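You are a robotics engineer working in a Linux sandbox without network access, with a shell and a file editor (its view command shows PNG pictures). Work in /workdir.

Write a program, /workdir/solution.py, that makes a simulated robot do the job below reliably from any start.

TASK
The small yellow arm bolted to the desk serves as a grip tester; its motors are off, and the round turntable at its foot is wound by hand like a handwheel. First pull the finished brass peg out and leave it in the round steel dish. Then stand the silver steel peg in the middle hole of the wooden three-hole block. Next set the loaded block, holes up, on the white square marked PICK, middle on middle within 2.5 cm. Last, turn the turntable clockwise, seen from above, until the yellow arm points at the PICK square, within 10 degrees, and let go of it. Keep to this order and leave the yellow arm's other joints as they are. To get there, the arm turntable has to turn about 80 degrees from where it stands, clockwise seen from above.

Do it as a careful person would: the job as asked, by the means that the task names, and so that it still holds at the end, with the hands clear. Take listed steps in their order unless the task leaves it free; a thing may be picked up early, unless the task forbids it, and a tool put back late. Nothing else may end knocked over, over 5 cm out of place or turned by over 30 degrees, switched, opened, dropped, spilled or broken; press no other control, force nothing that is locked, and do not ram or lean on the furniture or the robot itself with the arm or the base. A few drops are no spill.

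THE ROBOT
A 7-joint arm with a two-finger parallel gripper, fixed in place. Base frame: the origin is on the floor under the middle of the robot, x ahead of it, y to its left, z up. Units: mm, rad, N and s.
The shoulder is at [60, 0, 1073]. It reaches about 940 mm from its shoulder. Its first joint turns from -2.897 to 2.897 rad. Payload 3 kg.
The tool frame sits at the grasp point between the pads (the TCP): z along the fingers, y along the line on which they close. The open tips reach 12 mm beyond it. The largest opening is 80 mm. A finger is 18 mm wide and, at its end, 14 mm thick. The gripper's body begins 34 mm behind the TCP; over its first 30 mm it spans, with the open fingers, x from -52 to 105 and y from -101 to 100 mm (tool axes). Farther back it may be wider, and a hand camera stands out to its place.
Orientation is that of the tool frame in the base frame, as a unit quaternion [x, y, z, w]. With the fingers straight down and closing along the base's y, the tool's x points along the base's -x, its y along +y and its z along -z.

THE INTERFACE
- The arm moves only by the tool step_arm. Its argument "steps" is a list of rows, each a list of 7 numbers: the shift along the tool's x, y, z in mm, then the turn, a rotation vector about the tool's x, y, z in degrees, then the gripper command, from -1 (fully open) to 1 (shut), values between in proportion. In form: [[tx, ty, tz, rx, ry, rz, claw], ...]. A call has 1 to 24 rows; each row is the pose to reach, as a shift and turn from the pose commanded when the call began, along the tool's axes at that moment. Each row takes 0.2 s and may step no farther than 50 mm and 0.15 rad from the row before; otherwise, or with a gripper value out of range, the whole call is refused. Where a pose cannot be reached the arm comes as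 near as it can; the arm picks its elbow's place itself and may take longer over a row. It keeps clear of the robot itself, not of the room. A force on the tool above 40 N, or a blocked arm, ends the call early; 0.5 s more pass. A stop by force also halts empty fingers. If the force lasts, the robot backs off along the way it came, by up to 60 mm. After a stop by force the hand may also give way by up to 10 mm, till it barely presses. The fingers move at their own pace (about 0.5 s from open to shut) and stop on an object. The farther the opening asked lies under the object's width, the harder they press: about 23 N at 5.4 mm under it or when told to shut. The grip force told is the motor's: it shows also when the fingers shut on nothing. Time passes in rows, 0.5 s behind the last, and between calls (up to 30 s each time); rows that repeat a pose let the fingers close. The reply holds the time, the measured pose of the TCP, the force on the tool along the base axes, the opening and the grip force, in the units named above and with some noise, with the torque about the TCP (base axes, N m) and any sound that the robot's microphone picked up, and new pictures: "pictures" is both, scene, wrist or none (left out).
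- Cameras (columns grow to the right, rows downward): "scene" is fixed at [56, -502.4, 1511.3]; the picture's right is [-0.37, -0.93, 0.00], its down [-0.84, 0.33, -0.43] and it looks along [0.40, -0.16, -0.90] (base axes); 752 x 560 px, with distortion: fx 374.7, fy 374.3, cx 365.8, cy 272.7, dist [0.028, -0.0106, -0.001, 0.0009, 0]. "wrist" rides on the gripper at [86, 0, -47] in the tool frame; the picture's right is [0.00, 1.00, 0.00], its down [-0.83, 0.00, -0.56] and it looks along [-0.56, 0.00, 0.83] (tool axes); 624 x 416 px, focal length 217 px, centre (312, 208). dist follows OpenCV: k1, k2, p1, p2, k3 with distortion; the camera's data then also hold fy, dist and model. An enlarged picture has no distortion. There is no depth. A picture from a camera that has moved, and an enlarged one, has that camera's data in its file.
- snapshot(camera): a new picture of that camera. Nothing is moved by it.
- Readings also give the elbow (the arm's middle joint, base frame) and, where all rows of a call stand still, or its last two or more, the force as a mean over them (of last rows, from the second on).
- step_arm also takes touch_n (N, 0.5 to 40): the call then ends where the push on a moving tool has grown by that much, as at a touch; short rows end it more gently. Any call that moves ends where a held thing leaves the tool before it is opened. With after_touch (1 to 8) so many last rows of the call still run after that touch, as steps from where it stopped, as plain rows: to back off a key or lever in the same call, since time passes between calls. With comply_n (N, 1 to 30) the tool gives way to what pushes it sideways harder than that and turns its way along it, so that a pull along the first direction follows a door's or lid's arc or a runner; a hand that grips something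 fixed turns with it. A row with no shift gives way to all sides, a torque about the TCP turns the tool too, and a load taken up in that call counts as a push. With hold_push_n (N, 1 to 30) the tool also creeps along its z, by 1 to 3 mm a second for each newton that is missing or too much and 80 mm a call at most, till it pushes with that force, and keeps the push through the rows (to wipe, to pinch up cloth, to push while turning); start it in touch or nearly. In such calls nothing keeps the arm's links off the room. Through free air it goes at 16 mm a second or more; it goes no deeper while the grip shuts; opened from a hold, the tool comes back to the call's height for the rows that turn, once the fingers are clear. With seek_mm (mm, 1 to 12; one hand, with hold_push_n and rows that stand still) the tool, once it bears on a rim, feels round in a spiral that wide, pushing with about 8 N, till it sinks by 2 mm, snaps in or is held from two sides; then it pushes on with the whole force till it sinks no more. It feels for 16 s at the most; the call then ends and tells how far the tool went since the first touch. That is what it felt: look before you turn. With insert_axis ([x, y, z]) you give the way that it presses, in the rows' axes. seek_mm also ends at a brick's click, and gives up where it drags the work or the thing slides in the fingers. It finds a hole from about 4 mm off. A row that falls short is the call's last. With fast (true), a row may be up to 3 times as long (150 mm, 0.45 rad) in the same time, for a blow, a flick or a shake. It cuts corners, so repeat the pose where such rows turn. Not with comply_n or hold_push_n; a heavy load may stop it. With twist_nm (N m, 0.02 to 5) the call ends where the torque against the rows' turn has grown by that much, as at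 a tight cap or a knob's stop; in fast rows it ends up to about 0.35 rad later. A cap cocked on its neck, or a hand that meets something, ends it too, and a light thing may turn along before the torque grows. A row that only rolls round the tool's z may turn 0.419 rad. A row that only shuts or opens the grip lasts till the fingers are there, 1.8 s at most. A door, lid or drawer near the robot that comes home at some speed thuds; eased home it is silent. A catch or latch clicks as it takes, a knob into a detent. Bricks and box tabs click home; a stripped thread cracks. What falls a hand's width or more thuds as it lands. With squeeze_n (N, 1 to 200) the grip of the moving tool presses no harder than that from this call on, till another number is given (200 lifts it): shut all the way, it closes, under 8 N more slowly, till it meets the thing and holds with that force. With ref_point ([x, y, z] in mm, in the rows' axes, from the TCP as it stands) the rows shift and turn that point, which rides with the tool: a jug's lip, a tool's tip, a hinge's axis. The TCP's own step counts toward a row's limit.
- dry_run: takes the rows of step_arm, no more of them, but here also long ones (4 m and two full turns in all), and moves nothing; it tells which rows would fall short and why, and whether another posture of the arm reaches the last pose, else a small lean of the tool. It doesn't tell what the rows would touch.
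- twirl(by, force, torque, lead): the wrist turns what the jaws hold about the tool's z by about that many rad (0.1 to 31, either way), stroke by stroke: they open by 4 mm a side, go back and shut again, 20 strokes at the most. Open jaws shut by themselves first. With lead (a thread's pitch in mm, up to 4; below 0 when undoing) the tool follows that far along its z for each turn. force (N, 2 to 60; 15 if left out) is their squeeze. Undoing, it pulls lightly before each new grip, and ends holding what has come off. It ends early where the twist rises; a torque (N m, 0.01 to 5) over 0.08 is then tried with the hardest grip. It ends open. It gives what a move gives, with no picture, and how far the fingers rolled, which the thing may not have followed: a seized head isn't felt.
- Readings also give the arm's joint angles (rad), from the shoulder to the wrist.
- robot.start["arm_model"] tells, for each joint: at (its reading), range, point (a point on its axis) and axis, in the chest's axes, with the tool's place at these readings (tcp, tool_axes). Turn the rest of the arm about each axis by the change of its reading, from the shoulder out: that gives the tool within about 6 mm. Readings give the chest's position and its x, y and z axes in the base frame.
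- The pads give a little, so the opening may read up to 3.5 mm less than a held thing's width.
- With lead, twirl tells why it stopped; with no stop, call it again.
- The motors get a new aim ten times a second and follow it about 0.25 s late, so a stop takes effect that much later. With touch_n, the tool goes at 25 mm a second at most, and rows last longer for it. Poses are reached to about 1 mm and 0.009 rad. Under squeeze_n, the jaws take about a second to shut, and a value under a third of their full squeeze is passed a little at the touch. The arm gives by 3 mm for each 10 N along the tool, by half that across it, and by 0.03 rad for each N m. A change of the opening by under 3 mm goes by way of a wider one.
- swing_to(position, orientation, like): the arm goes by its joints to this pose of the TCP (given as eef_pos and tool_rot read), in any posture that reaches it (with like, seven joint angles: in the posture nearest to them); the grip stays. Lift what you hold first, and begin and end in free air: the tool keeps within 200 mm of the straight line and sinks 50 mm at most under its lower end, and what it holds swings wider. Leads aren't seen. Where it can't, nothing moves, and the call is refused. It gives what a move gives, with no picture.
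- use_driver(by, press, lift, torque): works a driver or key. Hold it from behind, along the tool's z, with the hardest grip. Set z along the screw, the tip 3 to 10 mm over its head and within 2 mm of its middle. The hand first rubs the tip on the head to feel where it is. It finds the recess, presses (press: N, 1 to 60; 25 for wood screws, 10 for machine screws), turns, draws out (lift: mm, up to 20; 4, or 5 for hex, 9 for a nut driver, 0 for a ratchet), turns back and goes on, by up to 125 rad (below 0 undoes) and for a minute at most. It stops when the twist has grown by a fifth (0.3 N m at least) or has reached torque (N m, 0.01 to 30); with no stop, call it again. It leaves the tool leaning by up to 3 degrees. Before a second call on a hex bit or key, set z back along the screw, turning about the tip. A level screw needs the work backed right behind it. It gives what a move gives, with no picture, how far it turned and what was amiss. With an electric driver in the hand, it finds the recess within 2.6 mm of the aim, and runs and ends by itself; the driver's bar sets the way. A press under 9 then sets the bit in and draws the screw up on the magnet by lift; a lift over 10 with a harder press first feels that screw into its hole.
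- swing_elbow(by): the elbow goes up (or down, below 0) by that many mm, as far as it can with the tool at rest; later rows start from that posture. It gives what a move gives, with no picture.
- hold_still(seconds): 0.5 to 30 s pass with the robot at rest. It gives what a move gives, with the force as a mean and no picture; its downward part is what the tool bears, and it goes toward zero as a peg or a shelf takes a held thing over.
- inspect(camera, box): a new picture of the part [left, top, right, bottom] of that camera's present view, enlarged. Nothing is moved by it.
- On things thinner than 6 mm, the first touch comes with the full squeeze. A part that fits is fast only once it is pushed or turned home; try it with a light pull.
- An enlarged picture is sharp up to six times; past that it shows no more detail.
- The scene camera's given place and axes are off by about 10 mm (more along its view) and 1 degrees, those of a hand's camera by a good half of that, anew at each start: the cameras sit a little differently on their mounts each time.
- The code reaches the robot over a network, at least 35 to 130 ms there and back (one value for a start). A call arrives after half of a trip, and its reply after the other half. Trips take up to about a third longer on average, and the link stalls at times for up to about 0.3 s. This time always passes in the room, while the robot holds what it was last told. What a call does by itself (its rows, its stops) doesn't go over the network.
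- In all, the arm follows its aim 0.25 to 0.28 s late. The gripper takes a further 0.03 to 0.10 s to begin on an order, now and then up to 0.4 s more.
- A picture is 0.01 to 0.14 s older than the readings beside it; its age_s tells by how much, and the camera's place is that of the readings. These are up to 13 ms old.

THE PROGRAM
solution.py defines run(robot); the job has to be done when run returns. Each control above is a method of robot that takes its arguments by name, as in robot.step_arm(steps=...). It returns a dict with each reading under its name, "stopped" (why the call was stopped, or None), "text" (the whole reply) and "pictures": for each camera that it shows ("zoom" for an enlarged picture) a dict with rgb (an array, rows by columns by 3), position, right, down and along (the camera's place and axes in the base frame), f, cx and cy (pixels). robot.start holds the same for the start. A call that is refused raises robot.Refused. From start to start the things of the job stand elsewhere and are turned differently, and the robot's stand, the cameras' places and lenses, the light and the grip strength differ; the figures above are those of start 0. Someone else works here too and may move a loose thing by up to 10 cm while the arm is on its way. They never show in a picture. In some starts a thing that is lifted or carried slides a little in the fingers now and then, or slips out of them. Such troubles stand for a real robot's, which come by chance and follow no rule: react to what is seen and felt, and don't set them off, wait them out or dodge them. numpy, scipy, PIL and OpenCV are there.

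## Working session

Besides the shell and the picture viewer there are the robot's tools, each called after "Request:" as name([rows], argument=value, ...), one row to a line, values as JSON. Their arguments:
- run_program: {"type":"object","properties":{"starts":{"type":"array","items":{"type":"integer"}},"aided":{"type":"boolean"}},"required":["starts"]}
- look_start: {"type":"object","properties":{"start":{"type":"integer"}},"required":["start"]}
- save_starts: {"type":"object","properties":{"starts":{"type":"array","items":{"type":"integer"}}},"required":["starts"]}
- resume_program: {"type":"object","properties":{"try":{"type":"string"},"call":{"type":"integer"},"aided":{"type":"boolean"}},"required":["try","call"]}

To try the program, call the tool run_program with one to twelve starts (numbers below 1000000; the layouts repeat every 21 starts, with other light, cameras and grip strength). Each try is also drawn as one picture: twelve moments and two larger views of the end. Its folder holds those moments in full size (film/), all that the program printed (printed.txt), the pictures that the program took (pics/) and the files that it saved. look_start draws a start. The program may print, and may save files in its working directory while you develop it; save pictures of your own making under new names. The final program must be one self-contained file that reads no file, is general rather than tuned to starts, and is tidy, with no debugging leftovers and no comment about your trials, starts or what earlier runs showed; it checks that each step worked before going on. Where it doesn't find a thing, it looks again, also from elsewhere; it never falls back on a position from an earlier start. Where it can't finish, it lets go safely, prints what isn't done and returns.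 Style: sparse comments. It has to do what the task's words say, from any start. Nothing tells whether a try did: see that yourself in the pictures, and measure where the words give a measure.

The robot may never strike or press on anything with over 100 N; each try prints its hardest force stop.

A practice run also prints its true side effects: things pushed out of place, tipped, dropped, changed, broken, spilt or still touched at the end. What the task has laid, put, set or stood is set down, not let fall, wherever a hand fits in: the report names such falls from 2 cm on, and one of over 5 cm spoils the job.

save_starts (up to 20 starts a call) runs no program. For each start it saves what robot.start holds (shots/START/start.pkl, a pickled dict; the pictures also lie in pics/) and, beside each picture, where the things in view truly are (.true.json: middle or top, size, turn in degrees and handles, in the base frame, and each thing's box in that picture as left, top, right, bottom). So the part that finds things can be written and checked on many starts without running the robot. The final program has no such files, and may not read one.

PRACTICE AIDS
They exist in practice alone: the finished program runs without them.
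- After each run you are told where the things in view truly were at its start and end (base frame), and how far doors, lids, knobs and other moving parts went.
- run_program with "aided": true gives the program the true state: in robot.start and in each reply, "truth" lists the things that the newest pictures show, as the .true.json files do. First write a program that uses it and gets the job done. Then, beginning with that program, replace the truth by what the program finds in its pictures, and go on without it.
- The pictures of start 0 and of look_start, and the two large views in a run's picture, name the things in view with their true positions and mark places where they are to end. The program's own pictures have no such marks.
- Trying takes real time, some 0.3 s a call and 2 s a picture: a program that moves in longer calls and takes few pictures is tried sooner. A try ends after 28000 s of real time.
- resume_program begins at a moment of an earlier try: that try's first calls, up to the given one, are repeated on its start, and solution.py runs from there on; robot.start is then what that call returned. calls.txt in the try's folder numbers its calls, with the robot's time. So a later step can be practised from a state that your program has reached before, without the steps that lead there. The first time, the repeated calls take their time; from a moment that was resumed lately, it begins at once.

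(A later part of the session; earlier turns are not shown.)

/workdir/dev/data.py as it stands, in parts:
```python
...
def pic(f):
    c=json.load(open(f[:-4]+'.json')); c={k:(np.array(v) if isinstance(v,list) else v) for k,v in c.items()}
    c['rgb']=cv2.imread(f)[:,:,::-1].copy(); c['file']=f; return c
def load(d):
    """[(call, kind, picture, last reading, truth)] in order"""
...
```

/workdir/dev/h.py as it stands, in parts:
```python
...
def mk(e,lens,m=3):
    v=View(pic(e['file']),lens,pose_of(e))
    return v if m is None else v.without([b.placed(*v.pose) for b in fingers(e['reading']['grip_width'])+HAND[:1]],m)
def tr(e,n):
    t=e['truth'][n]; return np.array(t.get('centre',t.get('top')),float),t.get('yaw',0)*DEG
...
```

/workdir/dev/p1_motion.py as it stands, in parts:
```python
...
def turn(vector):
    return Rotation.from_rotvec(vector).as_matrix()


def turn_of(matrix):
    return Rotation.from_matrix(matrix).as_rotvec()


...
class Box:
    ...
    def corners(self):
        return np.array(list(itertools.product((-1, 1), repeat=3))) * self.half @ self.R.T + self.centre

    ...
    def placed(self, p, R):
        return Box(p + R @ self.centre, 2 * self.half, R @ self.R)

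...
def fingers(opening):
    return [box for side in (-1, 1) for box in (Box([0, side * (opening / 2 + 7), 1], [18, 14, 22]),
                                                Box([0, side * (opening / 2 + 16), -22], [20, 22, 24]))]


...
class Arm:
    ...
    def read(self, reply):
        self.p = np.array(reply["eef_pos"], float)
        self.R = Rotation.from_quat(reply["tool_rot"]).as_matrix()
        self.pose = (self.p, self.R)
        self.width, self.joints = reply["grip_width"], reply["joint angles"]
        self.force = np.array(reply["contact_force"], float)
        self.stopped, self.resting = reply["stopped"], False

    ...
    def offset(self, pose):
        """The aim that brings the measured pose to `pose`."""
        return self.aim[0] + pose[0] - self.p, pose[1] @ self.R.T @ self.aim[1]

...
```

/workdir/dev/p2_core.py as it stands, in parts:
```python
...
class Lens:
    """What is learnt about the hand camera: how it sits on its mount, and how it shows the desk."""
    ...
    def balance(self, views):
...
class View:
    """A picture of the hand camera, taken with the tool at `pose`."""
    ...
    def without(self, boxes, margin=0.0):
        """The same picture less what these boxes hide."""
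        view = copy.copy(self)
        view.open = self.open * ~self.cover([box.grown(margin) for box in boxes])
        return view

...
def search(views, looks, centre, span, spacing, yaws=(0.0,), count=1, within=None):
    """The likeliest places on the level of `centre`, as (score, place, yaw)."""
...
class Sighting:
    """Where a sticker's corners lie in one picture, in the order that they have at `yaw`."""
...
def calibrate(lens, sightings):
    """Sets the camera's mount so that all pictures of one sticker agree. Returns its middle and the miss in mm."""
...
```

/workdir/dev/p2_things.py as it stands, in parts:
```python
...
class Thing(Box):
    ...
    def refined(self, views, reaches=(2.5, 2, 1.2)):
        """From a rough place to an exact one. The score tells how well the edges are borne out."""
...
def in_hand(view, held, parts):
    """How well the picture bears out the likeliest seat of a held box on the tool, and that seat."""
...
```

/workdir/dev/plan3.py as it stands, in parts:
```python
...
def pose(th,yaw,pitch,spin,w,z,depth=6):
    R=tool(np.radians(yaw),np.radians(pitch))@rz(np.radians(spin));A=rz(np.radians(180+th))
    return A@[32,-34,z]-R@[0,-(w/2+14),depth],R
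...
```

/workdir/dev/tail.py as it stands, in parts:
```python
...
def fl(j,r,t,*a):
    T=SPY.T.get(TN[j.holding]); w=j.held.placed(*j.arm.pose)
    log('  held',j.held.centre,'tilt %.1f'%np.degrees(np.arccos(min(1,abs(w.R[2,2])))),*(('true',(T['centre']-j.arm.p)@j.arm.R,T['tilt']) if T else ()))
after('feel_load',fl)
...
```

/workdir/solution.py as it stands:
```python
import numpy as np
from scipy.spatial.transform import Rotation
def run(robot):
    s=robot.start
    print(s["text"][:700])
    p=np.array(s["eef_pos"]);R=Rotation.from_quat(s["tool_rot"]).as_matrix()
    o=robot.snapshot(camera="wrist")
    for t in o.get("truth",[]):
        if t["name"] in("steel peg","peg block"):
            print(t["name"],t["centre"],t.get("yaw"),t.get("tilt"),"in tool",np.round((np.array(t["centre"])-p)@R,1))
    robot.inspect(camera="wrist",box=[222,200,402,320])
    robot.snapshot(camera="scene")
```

Request:
resume_program(try="runs/022_start118", call=90, aided=true)

```text
start 118: the program ran to its end; ended at 117 s after 3 calls; force stops 0; side effects: steel peg is still touched; picture: runs/025_start118/film.png
truly, at the start (base frame, mm): brass peg middle [85.0, -408.0, 796.0], turned -180.0 degrees; steel parts dish middle [333.0, -745.0, 777.0], turned -70.0 degrees; steel peg middle [310.0, -540.0, 790.0], turned -180.0 degrees; peg hole b top [35.0, -408.0, 766.0], turned -180.0 degrees; peg block middle [35.0, -408.0, 773.0], turned -180.0 degrees; pick sticker top [80.0, -670.0, 760.0], turned -180.0 degrees; arm turntable middle [80.0, -900.0, 852.0], turned to 80.0 degrees (shut 0.0, open 90.0); test cube middle [-164.0, -555.0, 772.0], turned -161.0 degrees; test cube middle [-92.0, -563.0, 772.0], turned -175.0 degrees; test cube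 middle [-236.0, -563.0, 772.0], turned -147.0 degrees; test cube middle [-20.0, -555.0, 772.0], turned 171.0 degrees; cross screwdriver middle [-380.0, -575.0, 775.0], turned -176.0 degrees; left gripper jaw middle [-128.0, -836.0, 924.0], slid to 0.0 (shut 0.0, open 21.0); arm wrist link middle [-133.0, -862.0, 963.0], turned to 90.0 degrees (shut 0.0, open 90.0); forearm link middle [-79.0, -872.0, 998.0], turned to 55.0 degrees (shut 0.0, open 120.0)
truly, at the end (base frame, mm): brass peg middle [332.0, -756.0, 778.0], turned -180.0 degrees; steel parts dish middle [333.0, -745.0, 777.0], turned -70.0 degrees; steel peg middle [37.0, -408.0, 828.0], turned -90.0 degrees; peg hole b top [35.0, -408.0, 766.0], turned 180.0 degrees; peg block middle [35.0, -408.0, 773.0], turned 180.0 degrees; pick sticker top [80.0, -670.0, 760.0], turned -180.0 degrees; arm turntable middle [80.0, -900.0, 852.0], turned to 80.0 degrees (shut 0.0, open 90.0); test cube middle [-20.0, -555.0, 772.0], turned 171.0 degrees; test cube middle [-92.0, -563.0, 772.0], turned -175.0 degrees; test cube middle [-164.0, -555.0, 772.0], turned -161.0 degrees; test cube middle [-236.0, -563.0, 772.0], turned -147.0 degrees; emergency stop knob middle [330.0, -640.0, 836.0], slid to 0.0 (shut 0.0, open 7.0); cross screwdriver middle [-380.0, -575.0, 775.0], turned -176.0 degrees
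truly, parts that move: arm turntable turns from 0 (shut) to 90 (open) degrees: 80 at the start, 80 to 80 on the way, 80 at the end; left gripper jaw slides from 0 (shut) to 21 (open) mm: 0 at the start, 0 to 0 on the way, 0 at the end; arm wrist link turns from 0 (shut) to 90 (open) degrees: 90 at the start, 90 to 90 on the way, 90 at the end; forearm link turns from 0 (shut) to 120 (open) degrees: 55 at the start, 55 to 55 on the way, 55 at the end; emergency stop knob slides from 0 (shut) to 7 (open) mm: 0 at the start, 0 to 0 on the way, 0 at the end; bench scale tare button slides from 0 (shut) to 2 (open) mm: -0 at the start, -0 to -0 on the way, -0 at the end
1.00 times; it has an f, cx and cy of its own
steel peg [37.0, -408.0, 828.0] -90.0 13 in tool [-1.2 -0.1  6.8]
peg block [35.0, -408.0, 773.0] 180.0 0 in tool [13.6 -0.1 59.8]
```

Request:
resume_program(try="runs/022_start118", call=95, aided=true)

```text
start 118: the program ran to its end; ended at 123 s after 3 calls; force stops 0; side effects: steel peg is still touched; picture: runs/026_start118/film.png
truly, at the start (base frame, mm): brass peg middle [85.0, -408.0, 796.0], turned -180.0 degrees; steel parts dish middle [333.0, -745.0, 777.0], turned -70.0 degrees; steel peg middle [310.0, -540.0, 790.0], turned -180.0 degrees; peg hole b top [35.0, -408.0, 766.0], turned -180.0 degrees; peg block middle [35.0, -408.0, 773.0], turned -180.0 degrees; pick sticker top [80.0, -670.0, 760.0], turned -180.0 degrees; arm turntable middle [80.0, -900.0, 852.0], turned to 80.0 degrees (shut 0.0, open 90.0); test cube middle [-164.0, -555.0, 772.0], turned -161.0 degrees; test cube middle [-92.0, -563.0, 772.0], turned -175.0 degrees; test cube middle [-236.0, -563.0, 772.0], turned -147.0 degrees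; test cube middle [-20.0, -555.0, 772.0], turned 171.0 degrees; cross screwdriver middle [-380.0, -575.0, 775.0], turned -176.0 degrees; left gripper jaw middle [-128.0, -836.0, 924.0], slid to 0.0 (shut 0.0, open 21.0); arm wrist link middle [-133.0, -862.0, 963.0], turned to 90.0 degrees (shut 0.0, open 90.0); forearm link middle [-79.0, -872.0, 998.0], turned to 55.0 degrees (shut 0.0, open 120.0)
truly, at the end (base frame, mm): brass peg middle [332.0, -756.0, 778.0], turned -180.0 degrees; steel parts dish middle [333.0, -745.0, 777.0], turned -70.0 degrees; steel peg middle [36.0, -408.0, 815.0], turned -90.0 degrees; peg hole b top [35.0, -408.0, 766.0], turned 180.0 degrees; peg block middle [35.0, -408.0, 773.0], turned 180.0 degrees; pick sticker top [80.0, -670.0, 760.0], turned -180.0 degrees; arm turntable middle [80.0, -900.0, 852.0], turned to 80.0 degrees (shut 0.0, open 90.0); test cube middle [-20.0, -555.0, 772.0], turned 171.0 degrees; test cube middle [-92.0, -563.0, 772.0], turned -175.0 degrees; test cube middle [-164.0, -555.0, 772.0], turned -161.0 degrees; test cube middle [-236.0, -563.0, 772.0], turned -147.0 degrees; emergency stop knob middle [330.0, -640.0, 836.0], slid to 0.0 (shut 0.0, open 7.0); cross screwdriver middle [-380.0, -575.0, 775.0], turned -176.0 degrees
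truly, parts that move: arm turntable turns from 0 (shut) to 90 (open) degrees: 80 at the start, 80 to 80 on the way, 80 at the end; left gripper jaw slides from 0 (shut) to 21 (open) mm: 0 at the start, 0 to 0 on the way, 0 at the end; arm wrist link turns from 0 (shut) to 90 (open) degrees: 90 at the start, 90 to 90 on the way, 90 at the end; forearm link turns from 0 (shut) to 120 (open) degrees: 55 at the start, 55 to 55 on the way, 55 at the end; emergency stop knob slides from 0 (shut) to 7 (open) mm: 0 at the start, 0 to 0 on the way, 0 at the end
clock: 122.2
eef_pos: [33.5, -407.7, 821.7]
tool_rot: [-0.002, 0.993, 0.0, 0.118]
contact_force: [-0.7, 0.0, 0.1]
ft_torque: [0.0, 0.03, -0.03]
grip_width: 13.3
gripper_force: 36.0
joint angles: [-1.192, 0.19, -0.429, 2.623, 0.749, 0.471, -2.311]
elbow: [78.2, -134.9, 1368.7]
joints allow a turn about the tool's z of: [4.712, -1.396]
chest position: [0.0, -0.2, 1072.9]
chest axes: [[1.0, 0.0, 0.0], [0.0, 1.0, 0.0], [0.0, 0.0, 1.0]]
stopped in row 7: the force on the tool changed by as much as was asked; the commanded pose now lies on the row's line, as far along as the tool got
steel peg [36.0, -408.0, 815.0] -90.0 13 in tool [-0.9 -0.3  7.1]
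peg block [35.0, -408.0, 773.0] 180.0 0 in tool [10.  -0.3 47.7]
```

```bash
cd /workdir && cp /tmp/final_v1.py solution.py && cat dev/ih3.py | head -80; cat dev/h.py | head -60; cat runs/022_start118/pics/097_zoom.json; python3 - <<'E'
import cv2,numpy as np
ims=[cv2.imread(f'/workdir/runs/022_start118/pics/{n}_zoom.png') for n in('088','097','102','105')]
print([i.shape for i in ims])
ims=[cv2.resize(i,(780,520)) for i in ims]
cv2.imwrite('/workdir/dev/a.png',np.vstack([np.hstack(ims[:2]),np.hstack(ims[2:])]))
E
```

```text
src=open('dev/p2_core.py').read(); src=src[src.index('def fit('):src.index('def read_word')]
exec(src.replace('tolerance=1.7)','tolerance=1.7, least=0)').replace('float(np.mean(weight / (1 + (misses(values) / tolerance) ** 4)))','float(np.sum(weight / (1 + (misses(values) / tolerance) ** 4)) / max(len(weight), least))'))
z=PEG_EDGES[:, :2, 2].mean(1)
E=np.vstack([PEG_EDGES]+[PEG_EDGES[z>29],PEG_EDGES[z<-29]]*int(os.environ.get('REP',1)))
def in_hand(view, held, edges):
    p, R = view.pose
    edges = E @ held.R.T
    down = R.T @ -UP * [1, 0, 1]

    def trial(slide, pivot, play, reaches, doubt):
        swung = R @ turn([0, pivot, 0])
        freedom = (play, 0.7, play, 0.004, 0.04*bool(pivot), 0)
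        pose, support = fit([view], edges, (p + swung @ (held.centre + slide * down), swung), freedom, reaches, 1.2, LEAST)
        box=Box(pose[0], 2 * held.half, pose[1] @ held.R).seen_from(p, R)
        return support - doubt-DS*np.linalg.norm(np.cross(box.centre-held.centre,down)), box

    trials = [trial(0, 0, 0.6, (2, 1.2), 0)]
    if trials[0][0] < 0.88:
        trials += [trial(slide, 0, 1.5, (2.5, 1.2), 0.04) for slide in (-3, 1.5, *range(3, 34, 3))]
    if max(support for support, _ in trials) < 0.8:
        trials += [trial(slide, side*pivot, 3, (3.5, 2, 1.2), DP+DP2*pivot) for slide in (0, 6, 12, 18, 24)
                   for pivot in (0.05, 0.16, 0.28, 0.42, 0.6) for side in (-1, 1)]
    return max(trials, key=lambda found: found[0])
LEAST,DS,DP,DP2=[float(x) for x in os.environ.get('PAR','0 0.01 0.1 0.6').split()]
import sys,time; sys.path.insert(0,'dev')
from data import *
from sheet import sheet
import os
for part in os.environ.get('PARTS','p1_motion p2_core p2_things').split(): exec(open(f'dev/{part}.py').read())
np.set_printoptions(precision=2,suppress=True,linewidth=200)
def pose_of(e): r=e['reading']; return np.array(r['eef_pos']),Rotation.from_quat(r['tool_rot']).as_matrix()
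def mk(e,lens,m=3):
    v=View(pic(e['file']),lens,pose_of(e))
    return v if m is None else v.without([b.placed(*v.pose) for b in fingers(e['reading']['grip_width'])+HAND[:1]],m)
def tr(e,n):
    t=e['truth'][n]; return np.array(t.get('centre',t.get('top')),float),t.get('yaw',0)*DEG
def draw(view,edges,pose,im=None,col=(0,255,0)):
    if im is None: im=np.ascontiguousarray((np.exp(view.logs)-4).clip(0,255).astype(np.uint8)[...,::-1]); im[view.open<.5]//=2
    p,R=pose; ends=edges[:,:2]@R.T+p; s=view.place()[0]-ends.mean(1); f=np.einsum('nkd,nd->nk',edges[:,2:]@R.T,s).max(1)>0
    for a,b in view.project(ends[f]): cv2.line(im,tuple((a*16).clip(-9e4,9e4).astype(int)),tuple(((a*.4+b*.6)*16).clip(-9e4,9e4).astype(int)),col,1,cv2.LINE_AA,4)
    return im
def prep(d,verbose=False,n=4):
    L=load(d); lens=Lens(); W=[e for e in L if e['kind']=='wrist']
    views=[mk(e,lens,6) for e in W[:n+1]]; lens.balance(views); S=[]
    for e,v in zip(W[1:n+1],views[1:]):
        z=mk(L[L.index(e)+1],lens,6); K=tr(e,'pick sticker')[0]
        f=MODELS['sticker'].search([z],K,DESK,20)
        b=f[0].refined([z],(10,10,20,.1,.1,.2)); word=read_word(z,(b.centre,b.R))
        S.append(Sighting(z,b,0.)); st,miss=calibrate(lens,S)
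        if verbose: print('   ',round(f[0].score,2),b.centre-K,round(b.score,2),word,'->',st.centre-K,round(miss,2),lens.mount[:3],lens.mount[3:]/DEG)
    return L,lens,views
def prep2(d):
    """for runs of the real job"""
    L=load(d); lens=Lens(); W=[e for e in L if e['kind']=='wrist']; K=tr(L[-1],'pick sticker')[0]
    notes=[json.loads(l)[1] for l in open(d+'/log.jsonl') if l.startswith('["note')]
    ends=[int(n[1:n.index(']')]) for n in notes if '] stock' in n]
    wide=[e for e in W if e['call']<=ends[0]][-3:]
    views=[mk(e,lens,None) for e in wide]; lens.balance(views); S=[]
    for e in L:
        if e['kind']=='zoom' and wide[0]['call']<e['call']<=ends[1]:
            z=mk(e,lens,6); b=MODELS['sticker'].search([z],K,DESK,24)[0].refined([z],(10,10,20,.1,.1,.2)); S.append(Sighting(z,b,0.)); st,miss=calibrate(lens,S)
    return L,lens,views,st,ends
{"position": [308.3, -453.8, 867.4], "right": [1.0, 0.0075, -0.0022], "down": [0.0074, -0.8272, 0.5619], "along": [0.0024, -0.562, -0.8272], "f": 279.0, "cx": 383.3, "cy": 148.9, "age_s": 0.045}[(416, 624, 3), (416, 624, 3), (416, 624, 3), (416, 624, 3)]
```

View /workdir/dev/a.png

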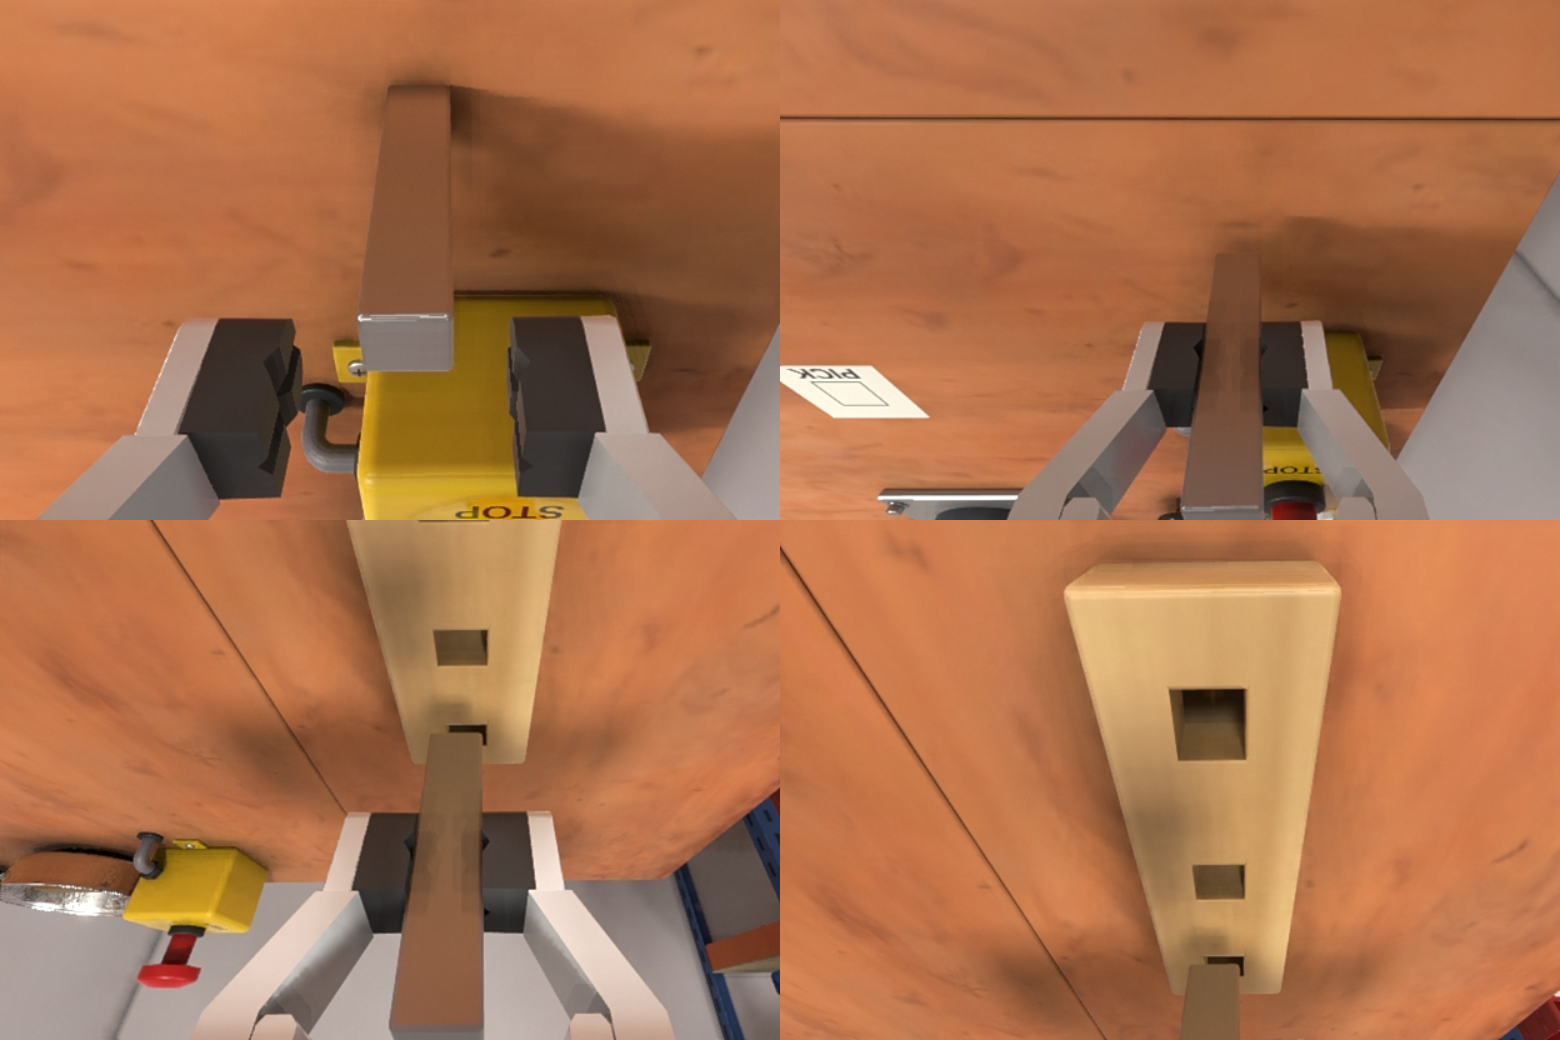

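```bash
cd /workdir && cat dev/data.py; cat > dev/t32.py <<'E'
exec(open('dev/h.py').read())
import json
d='runs/023_start118'
L=load(d); lens=Lens(); W=[e for e in L if e['kind']=='wrist']; K=tr(L[-1],'pick sticker')[0]
notes=[json.loads(l)[1] for l in open(d+'/log.jsonl') if l.startswith('["note')]
ends=[int(n[1:n.index(']')]) for n in notes if '] stock' in n]
wide=[e for e in W if e['call']<=ends[0]][-3:]
views=[mk(e,lens,None) for e in wide]; lens.balance(views); S=[]
for e in L:
    if e['kind']=='zoom' and wide[0]['call']<e['call']<=ends[1]:
        z=mk(e,lens,6); b=MODELS['sticker'].search([z],K,DESK,24)[0].refined([z]); S.append(Sighting(z,b,0.)); st,miss=calibrate(lens,S)
print(lens.mount,lens.offset,miss)
def view_of(f):
    P=pic(f); axes=np.array([P[k] for k in('right','down','along')],float)@turn(lens.offset[3:])
    R=Rotation.from_matrix(axes.T@CAMERA_AXES).as_matrix(); p=np.array(P['position'])-lens.offset[:3]-R@CAMERA
    return View(P,lens,(p,R))
true=Box([-1,0,7.1],PEG,np.diag([1.,-1,-1]))
held=true
for n in('097','102','108','117','124','133','141','150','161'):
    v=view_of(f'runs/022_start118/pics/{n}_zoom.png')
    s,b=in_hand(v,held,PEG_PARTS); s2,b2=in_hand(v,true,PEG_PARTS)
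    print(n,v.pose[0],'tilt %.1f'%np.degrees(np.arccos(-v.pose[1][2,2])),'| chain %.2f'%s,b.centre,turn_of(b.R@true.R.T)/DEG,'| from true %.2f'%s2,b2.centre,turn_of(b2.R@true.R.T)/DEG)
    if s>.45 and np.abs(b.corners()-held.corners()).max()>2.5: held=b
E
python3 dev/t32.py
```

```text
import json,glob,os,cv2,numpy as np
def pic(f):
    c=json.load(open(f[:-4]+'.json')); c={k:(np.array(v) if isinstance(v,list) else v) for k,v in c.items()}
    c['rgb']=cv2.imread(f)[:,:,::-1].copy(); c['file']=f; return c
def load(d):
    """[(call, kind, picture, last reading, truth)] in order"""
    files=[f for f in sorted(glob.glob(d+'/pics/*.png'),key=lambda f:int(os.path.basename(f).split('_')[0])) if not os.path.basename(f).startswith('000')]
    out=[]; last=None; i=0
    for l in open(d+'/log.jsonl'):
        r=json.loads(l)
        if r[0]=='note': continue
        if 'eef_pos' in r[3]: last=r[3]
        if r[0] in('snapshot','inspect'):
            if i>=len(files): break
            f=files[i]; i+=1
            out.append(dict(call=r[1],kind=f.split('_')[-1][:-4],file=f,reading=last,truth=r[4]))
    return out
def proj(c,P):
    d=(np.array(P,float)-c['position']); z=d@c['along']; return np.stack([c['cx']+c['f']*(d@c['right'])/z,c['cy']+c['f']*(d@c['down'])/z],-1)
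[ 6.72 -0.31  7.58 -0.01  0.   -0.01] [-0.64 -0.78  0.14  0.    0.   -0.  ] 0.09127521086388958
097 [ 309.63 -539.02  820.27] tilt 0.0 | chain 0.67 [-2.53 -0.39  8.04] [-0.08  0.    0.  ] | from true 0.67 [-2.53 -0.39  8.04] [-0.08  0.    0.  ]
102 [  35.51 -409.27  849.83] tilt 13.7 | chain 0.78 [1.27 0.37 7.12] [-0.19 -0.   -0.  ] | from true 0.78 [1.27 0.37 7.12] [-0.19 -0.   -0.  ]
108 [  34.11 -408.49  833.73] tilt 13.7 | chain 0.77 [-1.81 -0.09  7.59] [ 0.24 -0.    0.  ] | from true 0.77 [-1.81 -0.09  7.59] [ 0.24 -0.    0.  ]
117 [  33.42 -407.49  831.14] tilt 13.9 | chain 0.83 [-1.68 -0.09  7.51] [ 0.34  0.   -0.  ] | from true 0.83 [-1.68 -0.09  7.51] [ 0.34  0.   -0.  ]
124 [  32.78 -408.16  828.97] tilt 14.1 | chain 0.79 [-1.9  -0.05  7.66] [ 0.24  0.   -0.  ] | from true 0.79 [-1.9  -0.05  7.66] [ 0.24  0.   -0.  ]
133 [  28.01 -407.61  827.41] tilt 13.9 | chain 0.86 [-1.78  0.02  7.62] [ 0.07 -0.   -0.  ] | from true 0.86 [-1.78  0.02  7.62] [ 0.07 -0.   -0.  ]
141 [  29.68 -407.54  828.22] tilt 13.6 | chain 0.89 [-1.69  0.    7.58] [ 0.14 -0.    0.  ] | from true 0.89 [-1.69  0.    7.58] [ 0.14 -0.    0.  ]
150 [  30.21 -407.44  828.08] tilt 13.9 | chain 0.89 [-1.82  0.02  7.72] [ 0.1  0.  -0. ] | from true 0.89 [-1.82  0.02  7.72] [ 0.1  0.  -0. ]
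161 [ -21.79 -305.89  821.13] tilt 13.7 | chain 0.83 [-2.25  0.18  7.93] [-0.07 -0.    0.  ] | from true 0.83 [-2.25  0.18  7.93] [-0.07 -0.    0.  ]
```

```bash
cd /workdir && cat >> dev/t32.py <<'E'
print('--- own lens')
off=lens.offset.copy(); keep=list(lens.offsets); S=[]; lens.mount=np.zeros(6)
for n in('011','016','022','028','032','037'):
    v=view_of(f'runs/022_start118/pics/{n}_zoom.png'); z=v.without([b.placed(*v.pose) for b in fingers(80)+HAND[:1]],6)
    b=MODELS['sticker'].search([z],K,DESK,24)[0].refined([z]); S.append(Sighting(z,b,0.)); st,miss=calibrate(lens,S)
print(lens.mount,miss)
rng=np.random.default_rng(0)
V={n:view_of(f'runs/022_start118/pics/{n}_zoom.png') for n in('097','102','108','117','124','133','141','150','161')}
bad=None
for k in range(14):
    h=Box(true.centre+[rng.normal()*.6,0,rng.normal()*.4],PEG,true.R@turn([0,0,0]))
    s,b=in_hand(V['097'],h,PEG_PARTS); piv=turn_of(b.R@true.R.T)/DEG
    print(h.centre,'%.2f'%s,b.centre,piv)
    if abs(piv[1])>5: bad=b
if bad:
    for n,v in V.items():
        s,b=in_hand(v,bad,PEG_PARTS); s2,b2=in_hand(v,true,PEG_PARTS)
        print(n,'bad %.2f'%s,b.centre,turn_of(b.R@true.R.T)/DEG,'true %.2f'%s2,b2.centre)
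E
python3 dev/t32.py | sed -n '/own lens/,$p'; grep -h "in_hand" runs/0*/log.jsonl | python3 -c "
import sys,re
n=0;P=[]
for l in sys.stdin:
    n+=1
    m=re.findall(r'\[([^\[\]]*)\]',l)
    try: v=[float(x) for x in m[-1].split()]
    except: continue
    if len(v)==3 and abs(v[1])>2: P.append(l.strip())
print(n,len(P))
"; grep -H "in_hand" runs/0*/log.jsonl | python3 -c "
import sys,re
for l in sys.stdin:
    m=re.findall(r'\[([^\[\]]*)\]',l)
    try: v=[float(x) for x in m[-1].split()]
    except: continue
    if len(v)==3 and abs(v[1])>2: print(l.strip()[:150])
" | tail -70
```

```text
--- own lens
[ 6.73 -0.3   7.33 -0.01  0.   -0.  ] 0.10325009782828601
[-0.92  0.    7.05] 0.69 [-1.19  0.36  7.11] [0.19 0.   0.  ]
[-0.62  0.    7.14] 0.69 [-2.31  0.13  7.81] [0.45 0.   0.  ]
[-1.32  0.    7.24] 0.71 [-2.24 -0.35  7.74] [-0.05 -0.    0.  ]
[-0.22  0.    7.48] 0.68 [-2.32  0.12  7.82] [ 0.41 -0.   -0.  ]
[-1.42  0.    6.59] 0.71 [-1.78  0.24  7.22] [ 0.45 -0.    0.  ]
[-1.37  0.    7.12] 0.72 [-2.38  0.13  7.84] [ 0.65 -0.    0.  ]
[-2.4   0.    7.01] 0.72 [-2.41 -0.29  7.76] [ 0. -0. -0.]
[-1.75  0.    6.81] 0.73 [-1.82  0.2   7.23] [0.5 0.  0. ]
[-1.33  0.    6.97] 0.72 [-2.42  0.12  7.84] [ 0.66 -0.   -0.  ]
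[-0.75  0.    7.52] 0.71 [-2.36  0.13  7.83] [ 0.62 -0.    0.  ]
[-1.08  0.    7.65] 0.71 [-1.79  0.25  7.23] [ 0.15  0.   -0.  ]
[-1.4   0.    7.24] 0.71 [-2.24 -0.35  7.74] [-0.05 -0.    0.  ]
[-0.46  0.    7.14] 0.71 [-2.35  0.14  7.83] [ 0.64 -0.    0.  ]
[-1.45  0.    6.73] 0.72 [-1.8   0.21  7.22] [ 0.51 -0.   -0.  ]
427 12
runs/016_start11/log.jsonl:["note", "[82]   in_hand 0.68 [7.2 0.2 4. ] [-0.  19.6  0. ]"]
runs/016_start11/log.jsonl:["note", "[183]   in_hand 0.83 [3.  0.1 2.6] [-1.4 -2.2  0.2]"]
runs/016_start7/log.jsonl:["note", "[162]   in_hand 0.82 [ 6.  0. -2.] [ 0.  -6.9  0. ]"]
runs/016_start7/log.jsonl:["note", "[229]   in_hand 0.81 [ 0.1 -0.5 14.1] [-0.  23.8  0. ]"]
runs/016_start9/log.jsonl:["note", "[140]   in_hand 0.69 [-4.7 -0.3  4.6] [ 0.1 -8.3  0. ]"]
runs/017_start42/log.jsonl:["note", "[91]   in_hand 0.71 [-3.3 -0.1  0.5] [-0.1 -2.1 -0. ]"]
runs/017_start50/log.jsonl:["note", "[150]   in_hand 0.80 [ 0.5 -0.2  3.3] [-0.  -2.2  0. ]"]
runs/018_start57/log.jsonl:["note", "[128]   in_hand 0.87 [ 0.2 -0.4  4. ] [-0.  -3.8  0. ]"]
runs/019_start63/log.jsonl:["note", "[50]   in_hand 0.45 [ 3.2  0.1 20.5] [  0.2 -11.5   0. ]"]
runs/020_start85/log.jsonl:["note", "[83]   in_hand 0.77 [-0.4 -0.2 -0.1] [ 0.  -2.4  0. ]"]
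runs/020_start87/log.jsonl:["note", "[89]   in_hand 0.57 [-2.   0.7 23.5] [-0.7 -5.8 -0. ]"]
runs/020_start87/log.jsonl:["note", "[116]   in_hand 0.78 [-5.8 -0.2 18.2] [0.3 2.6 0. ]"]
```

```bash
cd /workdir && sed -i '/^bad=None/,$d' dev/t32.py && cp dev/t32.py dev/t33.py && cat >> dev/t33.py <<'E'
bad=None; m0=lens.mount.copy()
for k in range(24):
    lens.mount=m0+rng.normal(size=6)*[.2,.2,.3,.001,.001,.001]
    h=Box([rng.normal()*.5,0,7+rng.normal()*.5],PEG,true.R@rz(k%4*np.pi/2))
    s,b=in_hand(V['097'],h,PEG_PARTS); piv=turn_of(b.R@h.R.T)/DEG
    print(k%4,h.centre,'%.2f'%s,b.centre,piv)
    if abs(piv[1])>5: bad=b; good=h
lens.mount=m0
if bad:
    for n,v in V.items():
        s,b=in_hand(v,bad,PEG_PARTS); s2,b2=in_hand(v,good,PEG_PARTS)
        print(n,'bad %.2f'%s,b.centre,turn_of(b.R@good.R.T)/DEG,'true %.2f'%s2,b2.centre)
E
python3 dev/t33.py | sed -n '/own lens/,$p'
```

```text
--- own lens
[ 6.73 -0.3   7.33 -0.01  0.   -0.  ] 0.10325009782828601
0 [0.65 0.   7.47] 0.64 [2.3  0.47 7.37] [ 0.11  2.25 -0.  ]
1 [-0.62  0.    6.63] 0.72 [-1.49  0.25  7.22] [ 0.36 -0.   -0.  ]
2 [-0.33  0.    7.18] 0.68 [-2.43  0.08  7.88] [ 0.52 -0.    0.  ]
3 [-0.5  0.   6.9] 0.70 [-2.07 -0.08  7.56] [-0.02 -0.    0.  ]
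0 [0.39 0.   7.75] 0.64 [ 0.03  0.42 10.5 ] [0.11 0.   0.  ]
1 [0.73 0.   7.98] 0.64 [-0.35  0.12 10.63] [ 0.13 -0.   -0.  ]
2 [-0.64  0.    7.2 ] 0.70 [-2.43  0.02  7.77] [-0.01 -0.    0.  ]
3 [0.87 0.   6.75] 0.64 [ 0.33  0.48 10.21] [ 0.1 -0.  -0. ]
0 [0.03 0.   7.34] 0.68 [-2.63  0.05  8.16] [ 0.4 -0.  -0. ]
1 [0.02 0.   8.  ] 0.68 [-1.91 -0.05  8.27] [ 0.06 -0.    0.  ]
2 [0.29 0.   7.65] 0.68 [-1.57 -0.18  7.72] [ 0.03 -0.    0.  ]
3 [0.12 0.   7.52] 0.64 [-0.18  0.26 10.16] [ 0.11 -0.    0.  ]
0 [-0.08  0.    6.46] 0.66 [-1.98 -0.32  7.64] [-0.05 -0.   -0.  ]
1 [-0.29  0.    7.05] 0.67 [-1.51  0.02  7.58] [-0.01  0.    0.  ]
2 [0.42 0.   7.58] 0.65 [2.54 0.35 7.25] [ 0.06  1.97 -0.  ]
3 [-0.71  0.    7.13] 0.67 [-2.42 -0.21  7.83] [-0.08 -0.    0.  ]
0 [-0.01  0.    7.52] 0.67 [-1.53 -0.45  7.51] [ 0.06 -0.    0.  ]
1 [0.19 0.   7.19] 0.64 [0.28 0.67 9.72] [ 0.16 -0.   -0.  ]
2 [-0.14  0.    7.04] 0.71 [-1.99  0.3   7.41] [ 0.63 -0.    0.  ]
3 [-0.59  0.    5.8 ] 0.71 [-2.12 -0.05  7.97] [ 0.64 -0.   -0.  ]
0 [0.04 0.   6.26] 0.69 [ 1.99 -0.42  9.25] [ 0.12 13.75 -0.  ]
1 [0.31 0.   6.92] 0.65 [2.37 0.71 7.17] [ 0.07  1.84 -0.  ]
2 [0.31 0.   6.9 ] 0.65 [0.38 0.09 9.93] [0.13 0.   0.  ]
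3 [-0.97  0.    6.35] 0.71 [-2.49 -0.01  7.57] [ 0.65 -0.    0.  ]
097 bad 0.84 [ 1.8  -0.29  9.36] [ 0.24 13.75  0.01] true 0.66 [-2.34 -0.37  7.8 ]
102 bad 0.60 [-2.11  0.25  8.76] [ 0.03  4.65 -0.01] true 0.79 [1.4  0.41 6.89]
108 bad 0.89 [ 0.08 -0.25  9.45] [ 0.16 13.75  0.  ] true 0.77 [-1.66 -0.08  7.38]
117 bad 0.59 [-1.59 -0.07  7.3 ] [0.37 0.02 0.08] true 0.82 [-1.54 -0.05  7.28]
124 bad 0.50 [-2.33  0.01  7.82] [ 0.13 13.75 -0.  ] true 0.71 [1.37 0.12 6.71]
133 bad 0.61 [-1.28  0.05  7.1 ] [ 0.18 -0.23  0.03] true 0.85 [-1.47  0.07  7.21]
141 bad 0.64 [-1.41  0.03  7.28] [ 0.22 -0.2   0.04] true 0.88 [-1.56  0.04  7.35]
150 bad 0.64 [-1.41  0.04  7.35] [ 0.21 -0.35  0.03] true 0.88 [-1.68  0.05  7.49]
161 bad 0.83 [ 2.15 -0.26  9.21] [ 0.13 13.75 -0.  ] true 0.83 [-2.13  0.21  7.7 ]
```

```bash
cd /workdir && cat > dev/t34.py <<'E'
import json,glob,numpy as np,re
from scipy.spatial.transform import Rotation
np.set_printoptions(precision=1,suppress=True)
# for each hold of a peg: true tilt against the tilt expected from the tool's turn since the grasp
tot=0
for f in sorted(glob.glob('runs/0*/log.jsonl')):
    last=None; hold=None; prevT=None; rows=[]
    R_=[json.loads(l) for l in open(f)]
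    for r in R_:
        if r[0]=='note': continue
        if len(r)<5: continue
        if 'eef_pos' in r[3]: last=r[3]
        if last is None: continue
        p=np.array(last['eef_pos']);R=Rotation.from_quat(last['tool_rot']).as_matrix()
        held=9<last['grip_width']<17 and last['gripper_force']>5
        if not held:
            if hold and hold['seen']:
                tot+=1
                a=np.array(hold['seen']); dev=np.abs(a[:,1]-a[:,2]).max(); sl=np.linalg.norm(a[:,3:6]-hold['c'],axis=1).max()
                if dev>2.5 or sl>3: print(f.split('/')[1],hold['n'],hold['name'],'start tilt',hold['t0'],'tool lean %.0f'%hold['lean'],'maxdev %.1f slide %.1f'%(dev,sl),[(int(x[0]),round(x[1]),int(x[2])) for x in a][:8])
            hold=None; prevT=r[4]; continue
        if hold is None:
            c=[(np.linalg.norm(np.array(prevT[n]['centre'])-p),n) for n in('steel peg','brass peg') if prevT and n in prevT]
            if not c or min(c)[0]>40: continue
            n=min(c)[1]; t0=prevT[n].get('tilt',0)
            hold=dict(name=n,n=r[1],t0=t0,ax=R.T@[0,0,1] if t0<3 else None,c=(np.array(prevT[n]['centre'])-p)@R,seen=[],lean=np.degrees(np.arccos(min(1,-R[2,2]))))
        if r[0] in('inspect','snapshot') and hold['ax'] is not None:
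            T=r[4][hold['name']]; c=(np.array(T['centre'])-p)@R
            if np.linalg.norm(c)<50: hold['seen'].append([r[1],np.degrees(np.arccos(np.clip((R@hold['ax'])[2],-1,1))),T.get('tilt',0),*c])
print(tot,'holds')
E
python3 dev/t34.py | cut -c1-230
```

```text
008_start4 57 steel peg start tilt 0 tool lean 0 maxdev 1.8 slide 15.6 [(58, 0, 0), (60, 0, 0), (63, 0, 0), (66, 0, 2)]
012_start4 76 steel peg start tilt 0 tool lean 0 maxdev 1.0 slide 14.9 [(79, 0, 1)]
013_start27 47 brass peg start tilt 0 tool lean 36 maxdev 0.1 slide 13.7 [(50, 0, 0), (54, 64, 64), (55, 64, 64), (56, 64, 64)]
015_start14 78 steel peg start tilt 0 tool lean 0 maxdev 2.9 slide 21.5 [(81, 0, 3)]
016_start11 79 steel peg start tilt 0 tool lean 0 maxdev 5.0 slide 22.0 [(82, 0, 5)]
016_start19 45 brass peg start tilt 0 tool lean 36 maxdev 0.0 slide 15.7 [(48, 0, 0), (52, 56, 56), (53, 56, 56), (54, 56, 56)]
017_start49 85 steel peg start tilt 0 tool lean 0 maxdev 0.3 slide 15.1 [(88, 0, 0), (92, 0, 0), (93, 0, 0), (94, 0, 0), (97, 0, 0)]
017_start50 77 steel peg start tilt 0 tool lean 0 maxdev 1.0 slide 22.8 [(80, 0, 1), (84, 0, 1), (85, 0, 1)]
019_start63 47 brass peg start tilt 0 tool lean 30 maxdev 0.9 slide 23.1 [(50, 0, 1), (54, 50, 50), (55, 50, 50), (56, 50, 50)]
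020_start87 86 steel peg start tilt 0 tool lean 0 maxdev 8.0 slide 23.4 [(89, 0, 8), (93, 5, 2), (94, 5, 2)]
020_start87 113 steel peg start tilt 0 tool lean 0 maxdev 5.0 slide 19.2 [(116, 0, 5)]
020_start88 75 steel peg start tilt 0 tool lean 0 maxdev 4.0 slide 22.7 [(78, 0, 4), (82, 0, 3), (83, 0, 3), (84, 0, 3), (87, 0, 4), (95, 0, 4)]
136 holds
```

```bash
cd /workdir && sed -n 215,318p runs/022_start118/calls.txt | tr '\n' ';'; cat > solution.py <<'E'
def run(robot):
    s=robot.start
    print(s.get("stopped"),s.get("eef_pos"),s.get("contact_force"))
    print(s["text"][-300:])
E
```

```text
215 275.6 s step_arm;216 276.4 s step_arm;217 277.2 s step_arm;218 279.2 s step_arm;219 280.8 s step_arm;220 282.0 s step_arm;221 282.8 s step_arm;222 282.9 s inspect;223 283.2 s dry_run;224 285.5 s step_arm;225 286.4 s step_arm;226 286.5 s inspect;227 286.7 s snapshot;228 286.8 s inspect;229 288.0 s step_arm;230 288.8 s step_arm;231 288.9 s inspect;232 290.0 s step_arm;233 290.8 s step_arm;234 291.6 s step_arm;235 292.4 s step_arm;236 294.0 s step_arm;237 294.8 s step_arm;238 295.6 s step_arm;239 295.7 s inspect;240 296.8 s step_arm;241 299.2 s step_arm;242 301.2 s step_arm;243 302.8 s step_arm;244 304.4 s step_arm;245 304.7 s dry_run;246 306.4 s step_arm;247 307.2 s step_arm;248 307.3 s snapshot;249 307.5 s inspect;250 308.0 s dry_run;251 309.4 s step_arm;252 310.2 s step_arm;253 310.3 s snapshot;254 310.5 s inspect;255 311.2 s dry_run;256 315.4 s step_arm;257 316.2 s step_arm;258 316.3 s snapshot;259 316.6 s inspect;260 317.9 s step_arm;261 319.7 s step_arm;262 321.5 s step_arm;263 322.7 s step_arm;264 323.5 s step_arm;265 323.6 s inspect;266 324.2 s dry_run;267 327.7 s step_arm;268 328.5 s step_arm;269 328.6 s inspect;270 328.8 s snapshot;271 329.8 s step_arm;272 331.8 s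 step_arm;273 333.4 s step_arm;274 335.4 s step_arm;275 335.7 s dry_run;276 337.4 s step_arm;277 338.2 s step_arm;278 338.4 s snapshot;279 338.5 s inspect;280 338.8 s inspect;281 343.7 s step_arm;282 346.9 s step_arm;283 348.9 s step_arm;284 350.8 s step_arm;285 353.1 s step_arm;286 354.4 s step_arm;287 355.6 s step_arm;288 356.8 s step_arm;289 358.2 s step_arm;290 359.6 s step_arm;291 361.0 s step_arm;292 362.3 s step_arm;293 363.3 s step_arm;294 364.3 s step_arm;295 365.5 s step_arm;296 366.7 s step_arm;297 367.8 s step_arm;298 369.0 s step_arm;299 370.0 s step_arm;300 371.2 s step_arm;301 372.0 s step_arm;302 373.6 s step_arm;303 375.0 s step_arm;304 377.8 s step_arm;305 378.0 s dry_run;306 382.6 s step_arm;307 384.2 s step_arm;308 385.0 s step_arm;309 385.1 s snapshot;310 385.3 s dry_run;311 388.1 s step_arm;312 388.9 s step_arm;313 389.0 s snapshot;314 389.3 s dry_run;315 393.9 s step_arm;316 395.1 s step_arm;317 395.9 s step_arm;318 396.0 s snapshot;
```

Request:
resume_program(try="runs/022_start118", call=140)

```text
start 118: the program ran to its end; ended at 170 s after 0 calls; force stops 0; side effects: steel peg is still touched; picture: runs/027_start118/film.png
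truly, at the start (base frame, mm): brass peg middle [85.0, -408.0, 796.0], turned -180.0 degrees; steel parts dish middle [333.0, -745.0, 777.0], turned -70.0 degrees; steel peg middle [310.0, -540.0, 790.0], turned -180.0 degrees; peg hole b top [35.0, -408.0, 766.0], turned -180.0 degrees; peg block middle [35.0, -408.0, 773.0], turned -180.0 degrees; pick sticker top [80.0, -670.0, 760.0], turned -180.0 degrees; arm turntable middle [80.0, -900.0, 852.0], turned to 80.0 degrees (shut 0.0, open 90.0); test cube middle [-164.0, -555.0, 772.0], turned -161.0 degrees; test cube middle [-92.0, -563.0, 772.0], turned -175.0 degrees; test cube middle [-236.0, -563.0, 772.0], turned -147.0 degrees; test cube middle [-20.0, -555.0, 772.0], turned 171.0 degrees; cross screwdriver middle [-380.0, -575.0, 775.0], turned -176.0 degrees; left gripper jaw middle [-128.0, -836.0, 924.0], slid to 0.0 (shut 0.0, open 21.0); arm wrist link middle [-133.0, -862.0, 963.0], turned to 90.0 degrees (shut 0.0, open 90.0); forearm link middle [-79.0, -872.0, 998.0], turned to 55.0 degrees (shut 0.0, open 120.0)
truly, at the end (base frame, mm): brass peg middle [332.0, -756.0, 778.0], turned -180.0 degrees; steel parts dish middle [333.0, -745.0, 777.0], turned -70.0 degrees; steel peg middle [-20.0, -308.0, 791.0], turned -90.0 degrees; peg hole b top [35.0, -408.0, 766.0], turned -180.0 degrees; peg block middle [35.0, -408.0, 773.0], turned -180.0 degrees; pick sticker top [80.0, -670.0, 760.0], turned -180.0 degrees; arm turntable middle [80.0, -900.0, 852.0], turned to 80.0 degrees (shut 0.0, open 90.0); test cube middle [-20.0, -555.0, 772.0], turned 171.0 degrees; test cube middle [-92.0, -563.0, 772.0], turned -175.0 degrees; test cube middle [-164.0, -555.0, 772.0], turned -161.0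 degrees; test cube middle [-236.0, -563.0, 772.0], turned -147.0 degrees; cross screwdriver middle [-380.0, -575.0, 775.0], turned -176.0 degrees
truly, parts that move: arm turntable turns from 0 (shut) to 90 (open) degrees: 80 at the start, 80 to 80 on the way, 80 at the end; left gripper jaw slides from 0 (shut) to 21 (open) mm: 0 at the start, 0 to 0 on the way, 0 at the end; arm wrist link turns from 0 (shut) to 90 (open) degrees: 90 at the start, 90 to 90 on the way, 90 at the end; forearm link turns from 0 (shut) to 120 (open) degrees: 55 at the start, 55 to 55 on the way, 55 at the end; emergency stop knob slides from 0 (shut) to 7 (open) mm: 0 at the start, 0 to 0 on the way, 0 at the end
stopped in row 6: the force on the tool changed by as much as was asked; the commanded pose now lies on the row's line, as far along as the tool got [-22.5, -308.2, 797.3] [0.1, -0.2, 0.2]
allow a turn about the tool's z of: [4.887, -1.047]
chest position: [0.0, -0.2, 1072.9]
chest axes: [[1.0, 0.0, 0.0], [0.0, 1.0, 0.0], [0.0, 0.0, 1.0]]
stopped in row 6: the force on the tool changed by as much as was asked; the commanded pose now lies on the row's line, as far along as the tool got
```

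Request:
resume_program(try="runs/022_start118", call=176)

```text
start 118: the program ran to its end; ended at 231 s after 0 calls; force stops 0; side effects: steel peg is still touched; picture: runs/028_start118/film.png
truly, at the start (base frame, mm): brass peg middle [85.0, -408.0, 796.0], turned -180.0 degrees; steel parts dish middle [333.0, -745.0, 777.0], turned -70.0 degrees; steel peg middle [310.0, -540.0, 790.0], turned -180.0 degrees; peg hole b top [35.0, -408.0, 766.0], turned -180.0 degrees; peg block middle [35.0, -408.0, 773.0], turned -180.0 degrees; pick sticker top [80.0, -670.0, 760.0], turned -180.0 degrees; arm turntable middle [80.0, -900.0, 852.0], turned to 80.0 degrees (shut 0.0, open 90.0); test cube middle [-164.0, -555.0, 772.0], turned -161.0 degrees; test cube middle [-92.0, -563.0, 772.0], turned -175.0 degrees; test cube middle [-236.0, -563.0, 772.0], turned -147.0 degrees; test cube middle [-20.0, -555.0, 772.0], turned 171.0 degrees; cross screwdriver middle [-380.0, -575.0, 775.0], turned -176.0 degrees; left gripper jaw middle [-128.0, -836.0, 924.0], slid to 0.0 (shut 0.0, open 21.0); arm wrist link middle [-133.0, -862.0, 963.0], turned to 90.0 degrees (shut 0.0, open 90.0); forearm link middle [-79.0, -872.0, 998.0], turned to 55.0 degrees (shut 0.0, open 120.0)
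truly, at the end (base frame, mm): brass peg middle [332.0, -756.0, 778.0], turned -180.0 degrees; steel parts dish middle [333.0, -745.0, 777.0], turned -70.0 degrees; steel peg middle [18.0, -316.0, 767.0], turned -90.0 degrees; peg hole b top [35.0, -408.0, 766.0], turned -180.0 degrees; peg block middle [35.0, -408.0, 773.0], turned -180.0 degrees; pick sticker top [80.0, -670.0, 760.0], turned -180.0 degrees; arm turntable middle [80.0, -900.0, 852.0], turned to 80.0 degrees (shut 0.0, open 90.0); test cube middle [-20.0, -555.0, 772.0], turned 171.0 degrees; test cube middle [-92.0, -563.0, 772.0], turned -175.0 degrees; test cube middle [-164.0, -555.0, 772.0], turned -161.0 degrees; test cube middle [-236.0, -563.0, 772.0], turned -147.0 degrees
truly, parts that move: arm turntable turns from 0 (shut) to 90 (open) degrees: 80 at the start, 80 to 80 on the way, 80 at the end; left gripper jaw slides from 0 (shut) to 21 (open) mm: 0 at the start, 0 to 0 on the way, 0 at the end; arm wrist link turns from 0 (shut) to 90 (open) degrees: 90 at the start, 90 to 90 on the way, 90 at the end; forearm link turns from 0 (shut) to 120 (open) degrees: 55 at the start, 55 to 55 on the way, 55 at the end; upper arm link turns from 0 (shut) to 85 (open) degrees: 35 at the start, 35 to 35 on the way, 35 at the end; emergency stop knob slides from 0 (shut) to 7 (open) mm: 0 at the start, 0 to 0 on the way, 0 at the end; bench scale tare button slides from 0 (shut) to 2 (open) mm: -0 at the start, -0 to -0 on the way, -0 at the end
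None [17.3, -314.7, 786.3] [0.4, 0.5, 4.5]
05]
grip_width: 0.0
gripper_force: 28.0
joint angles: [-1.84, 0.155, 0.065, 2.939, -0.246, 0.045, 0.044]
elbow: [31.2, -124.9, 1371.7]
joints allow a turn about the tool's z of: [2.967, -4.363]
chest position: [0.0, -0.1, 1072.9]
chest axes: [[1.0, 0.0, 0.0], [0.0, 1.0, -0.0001], [0.0, 0.0001, 1.0]]
```

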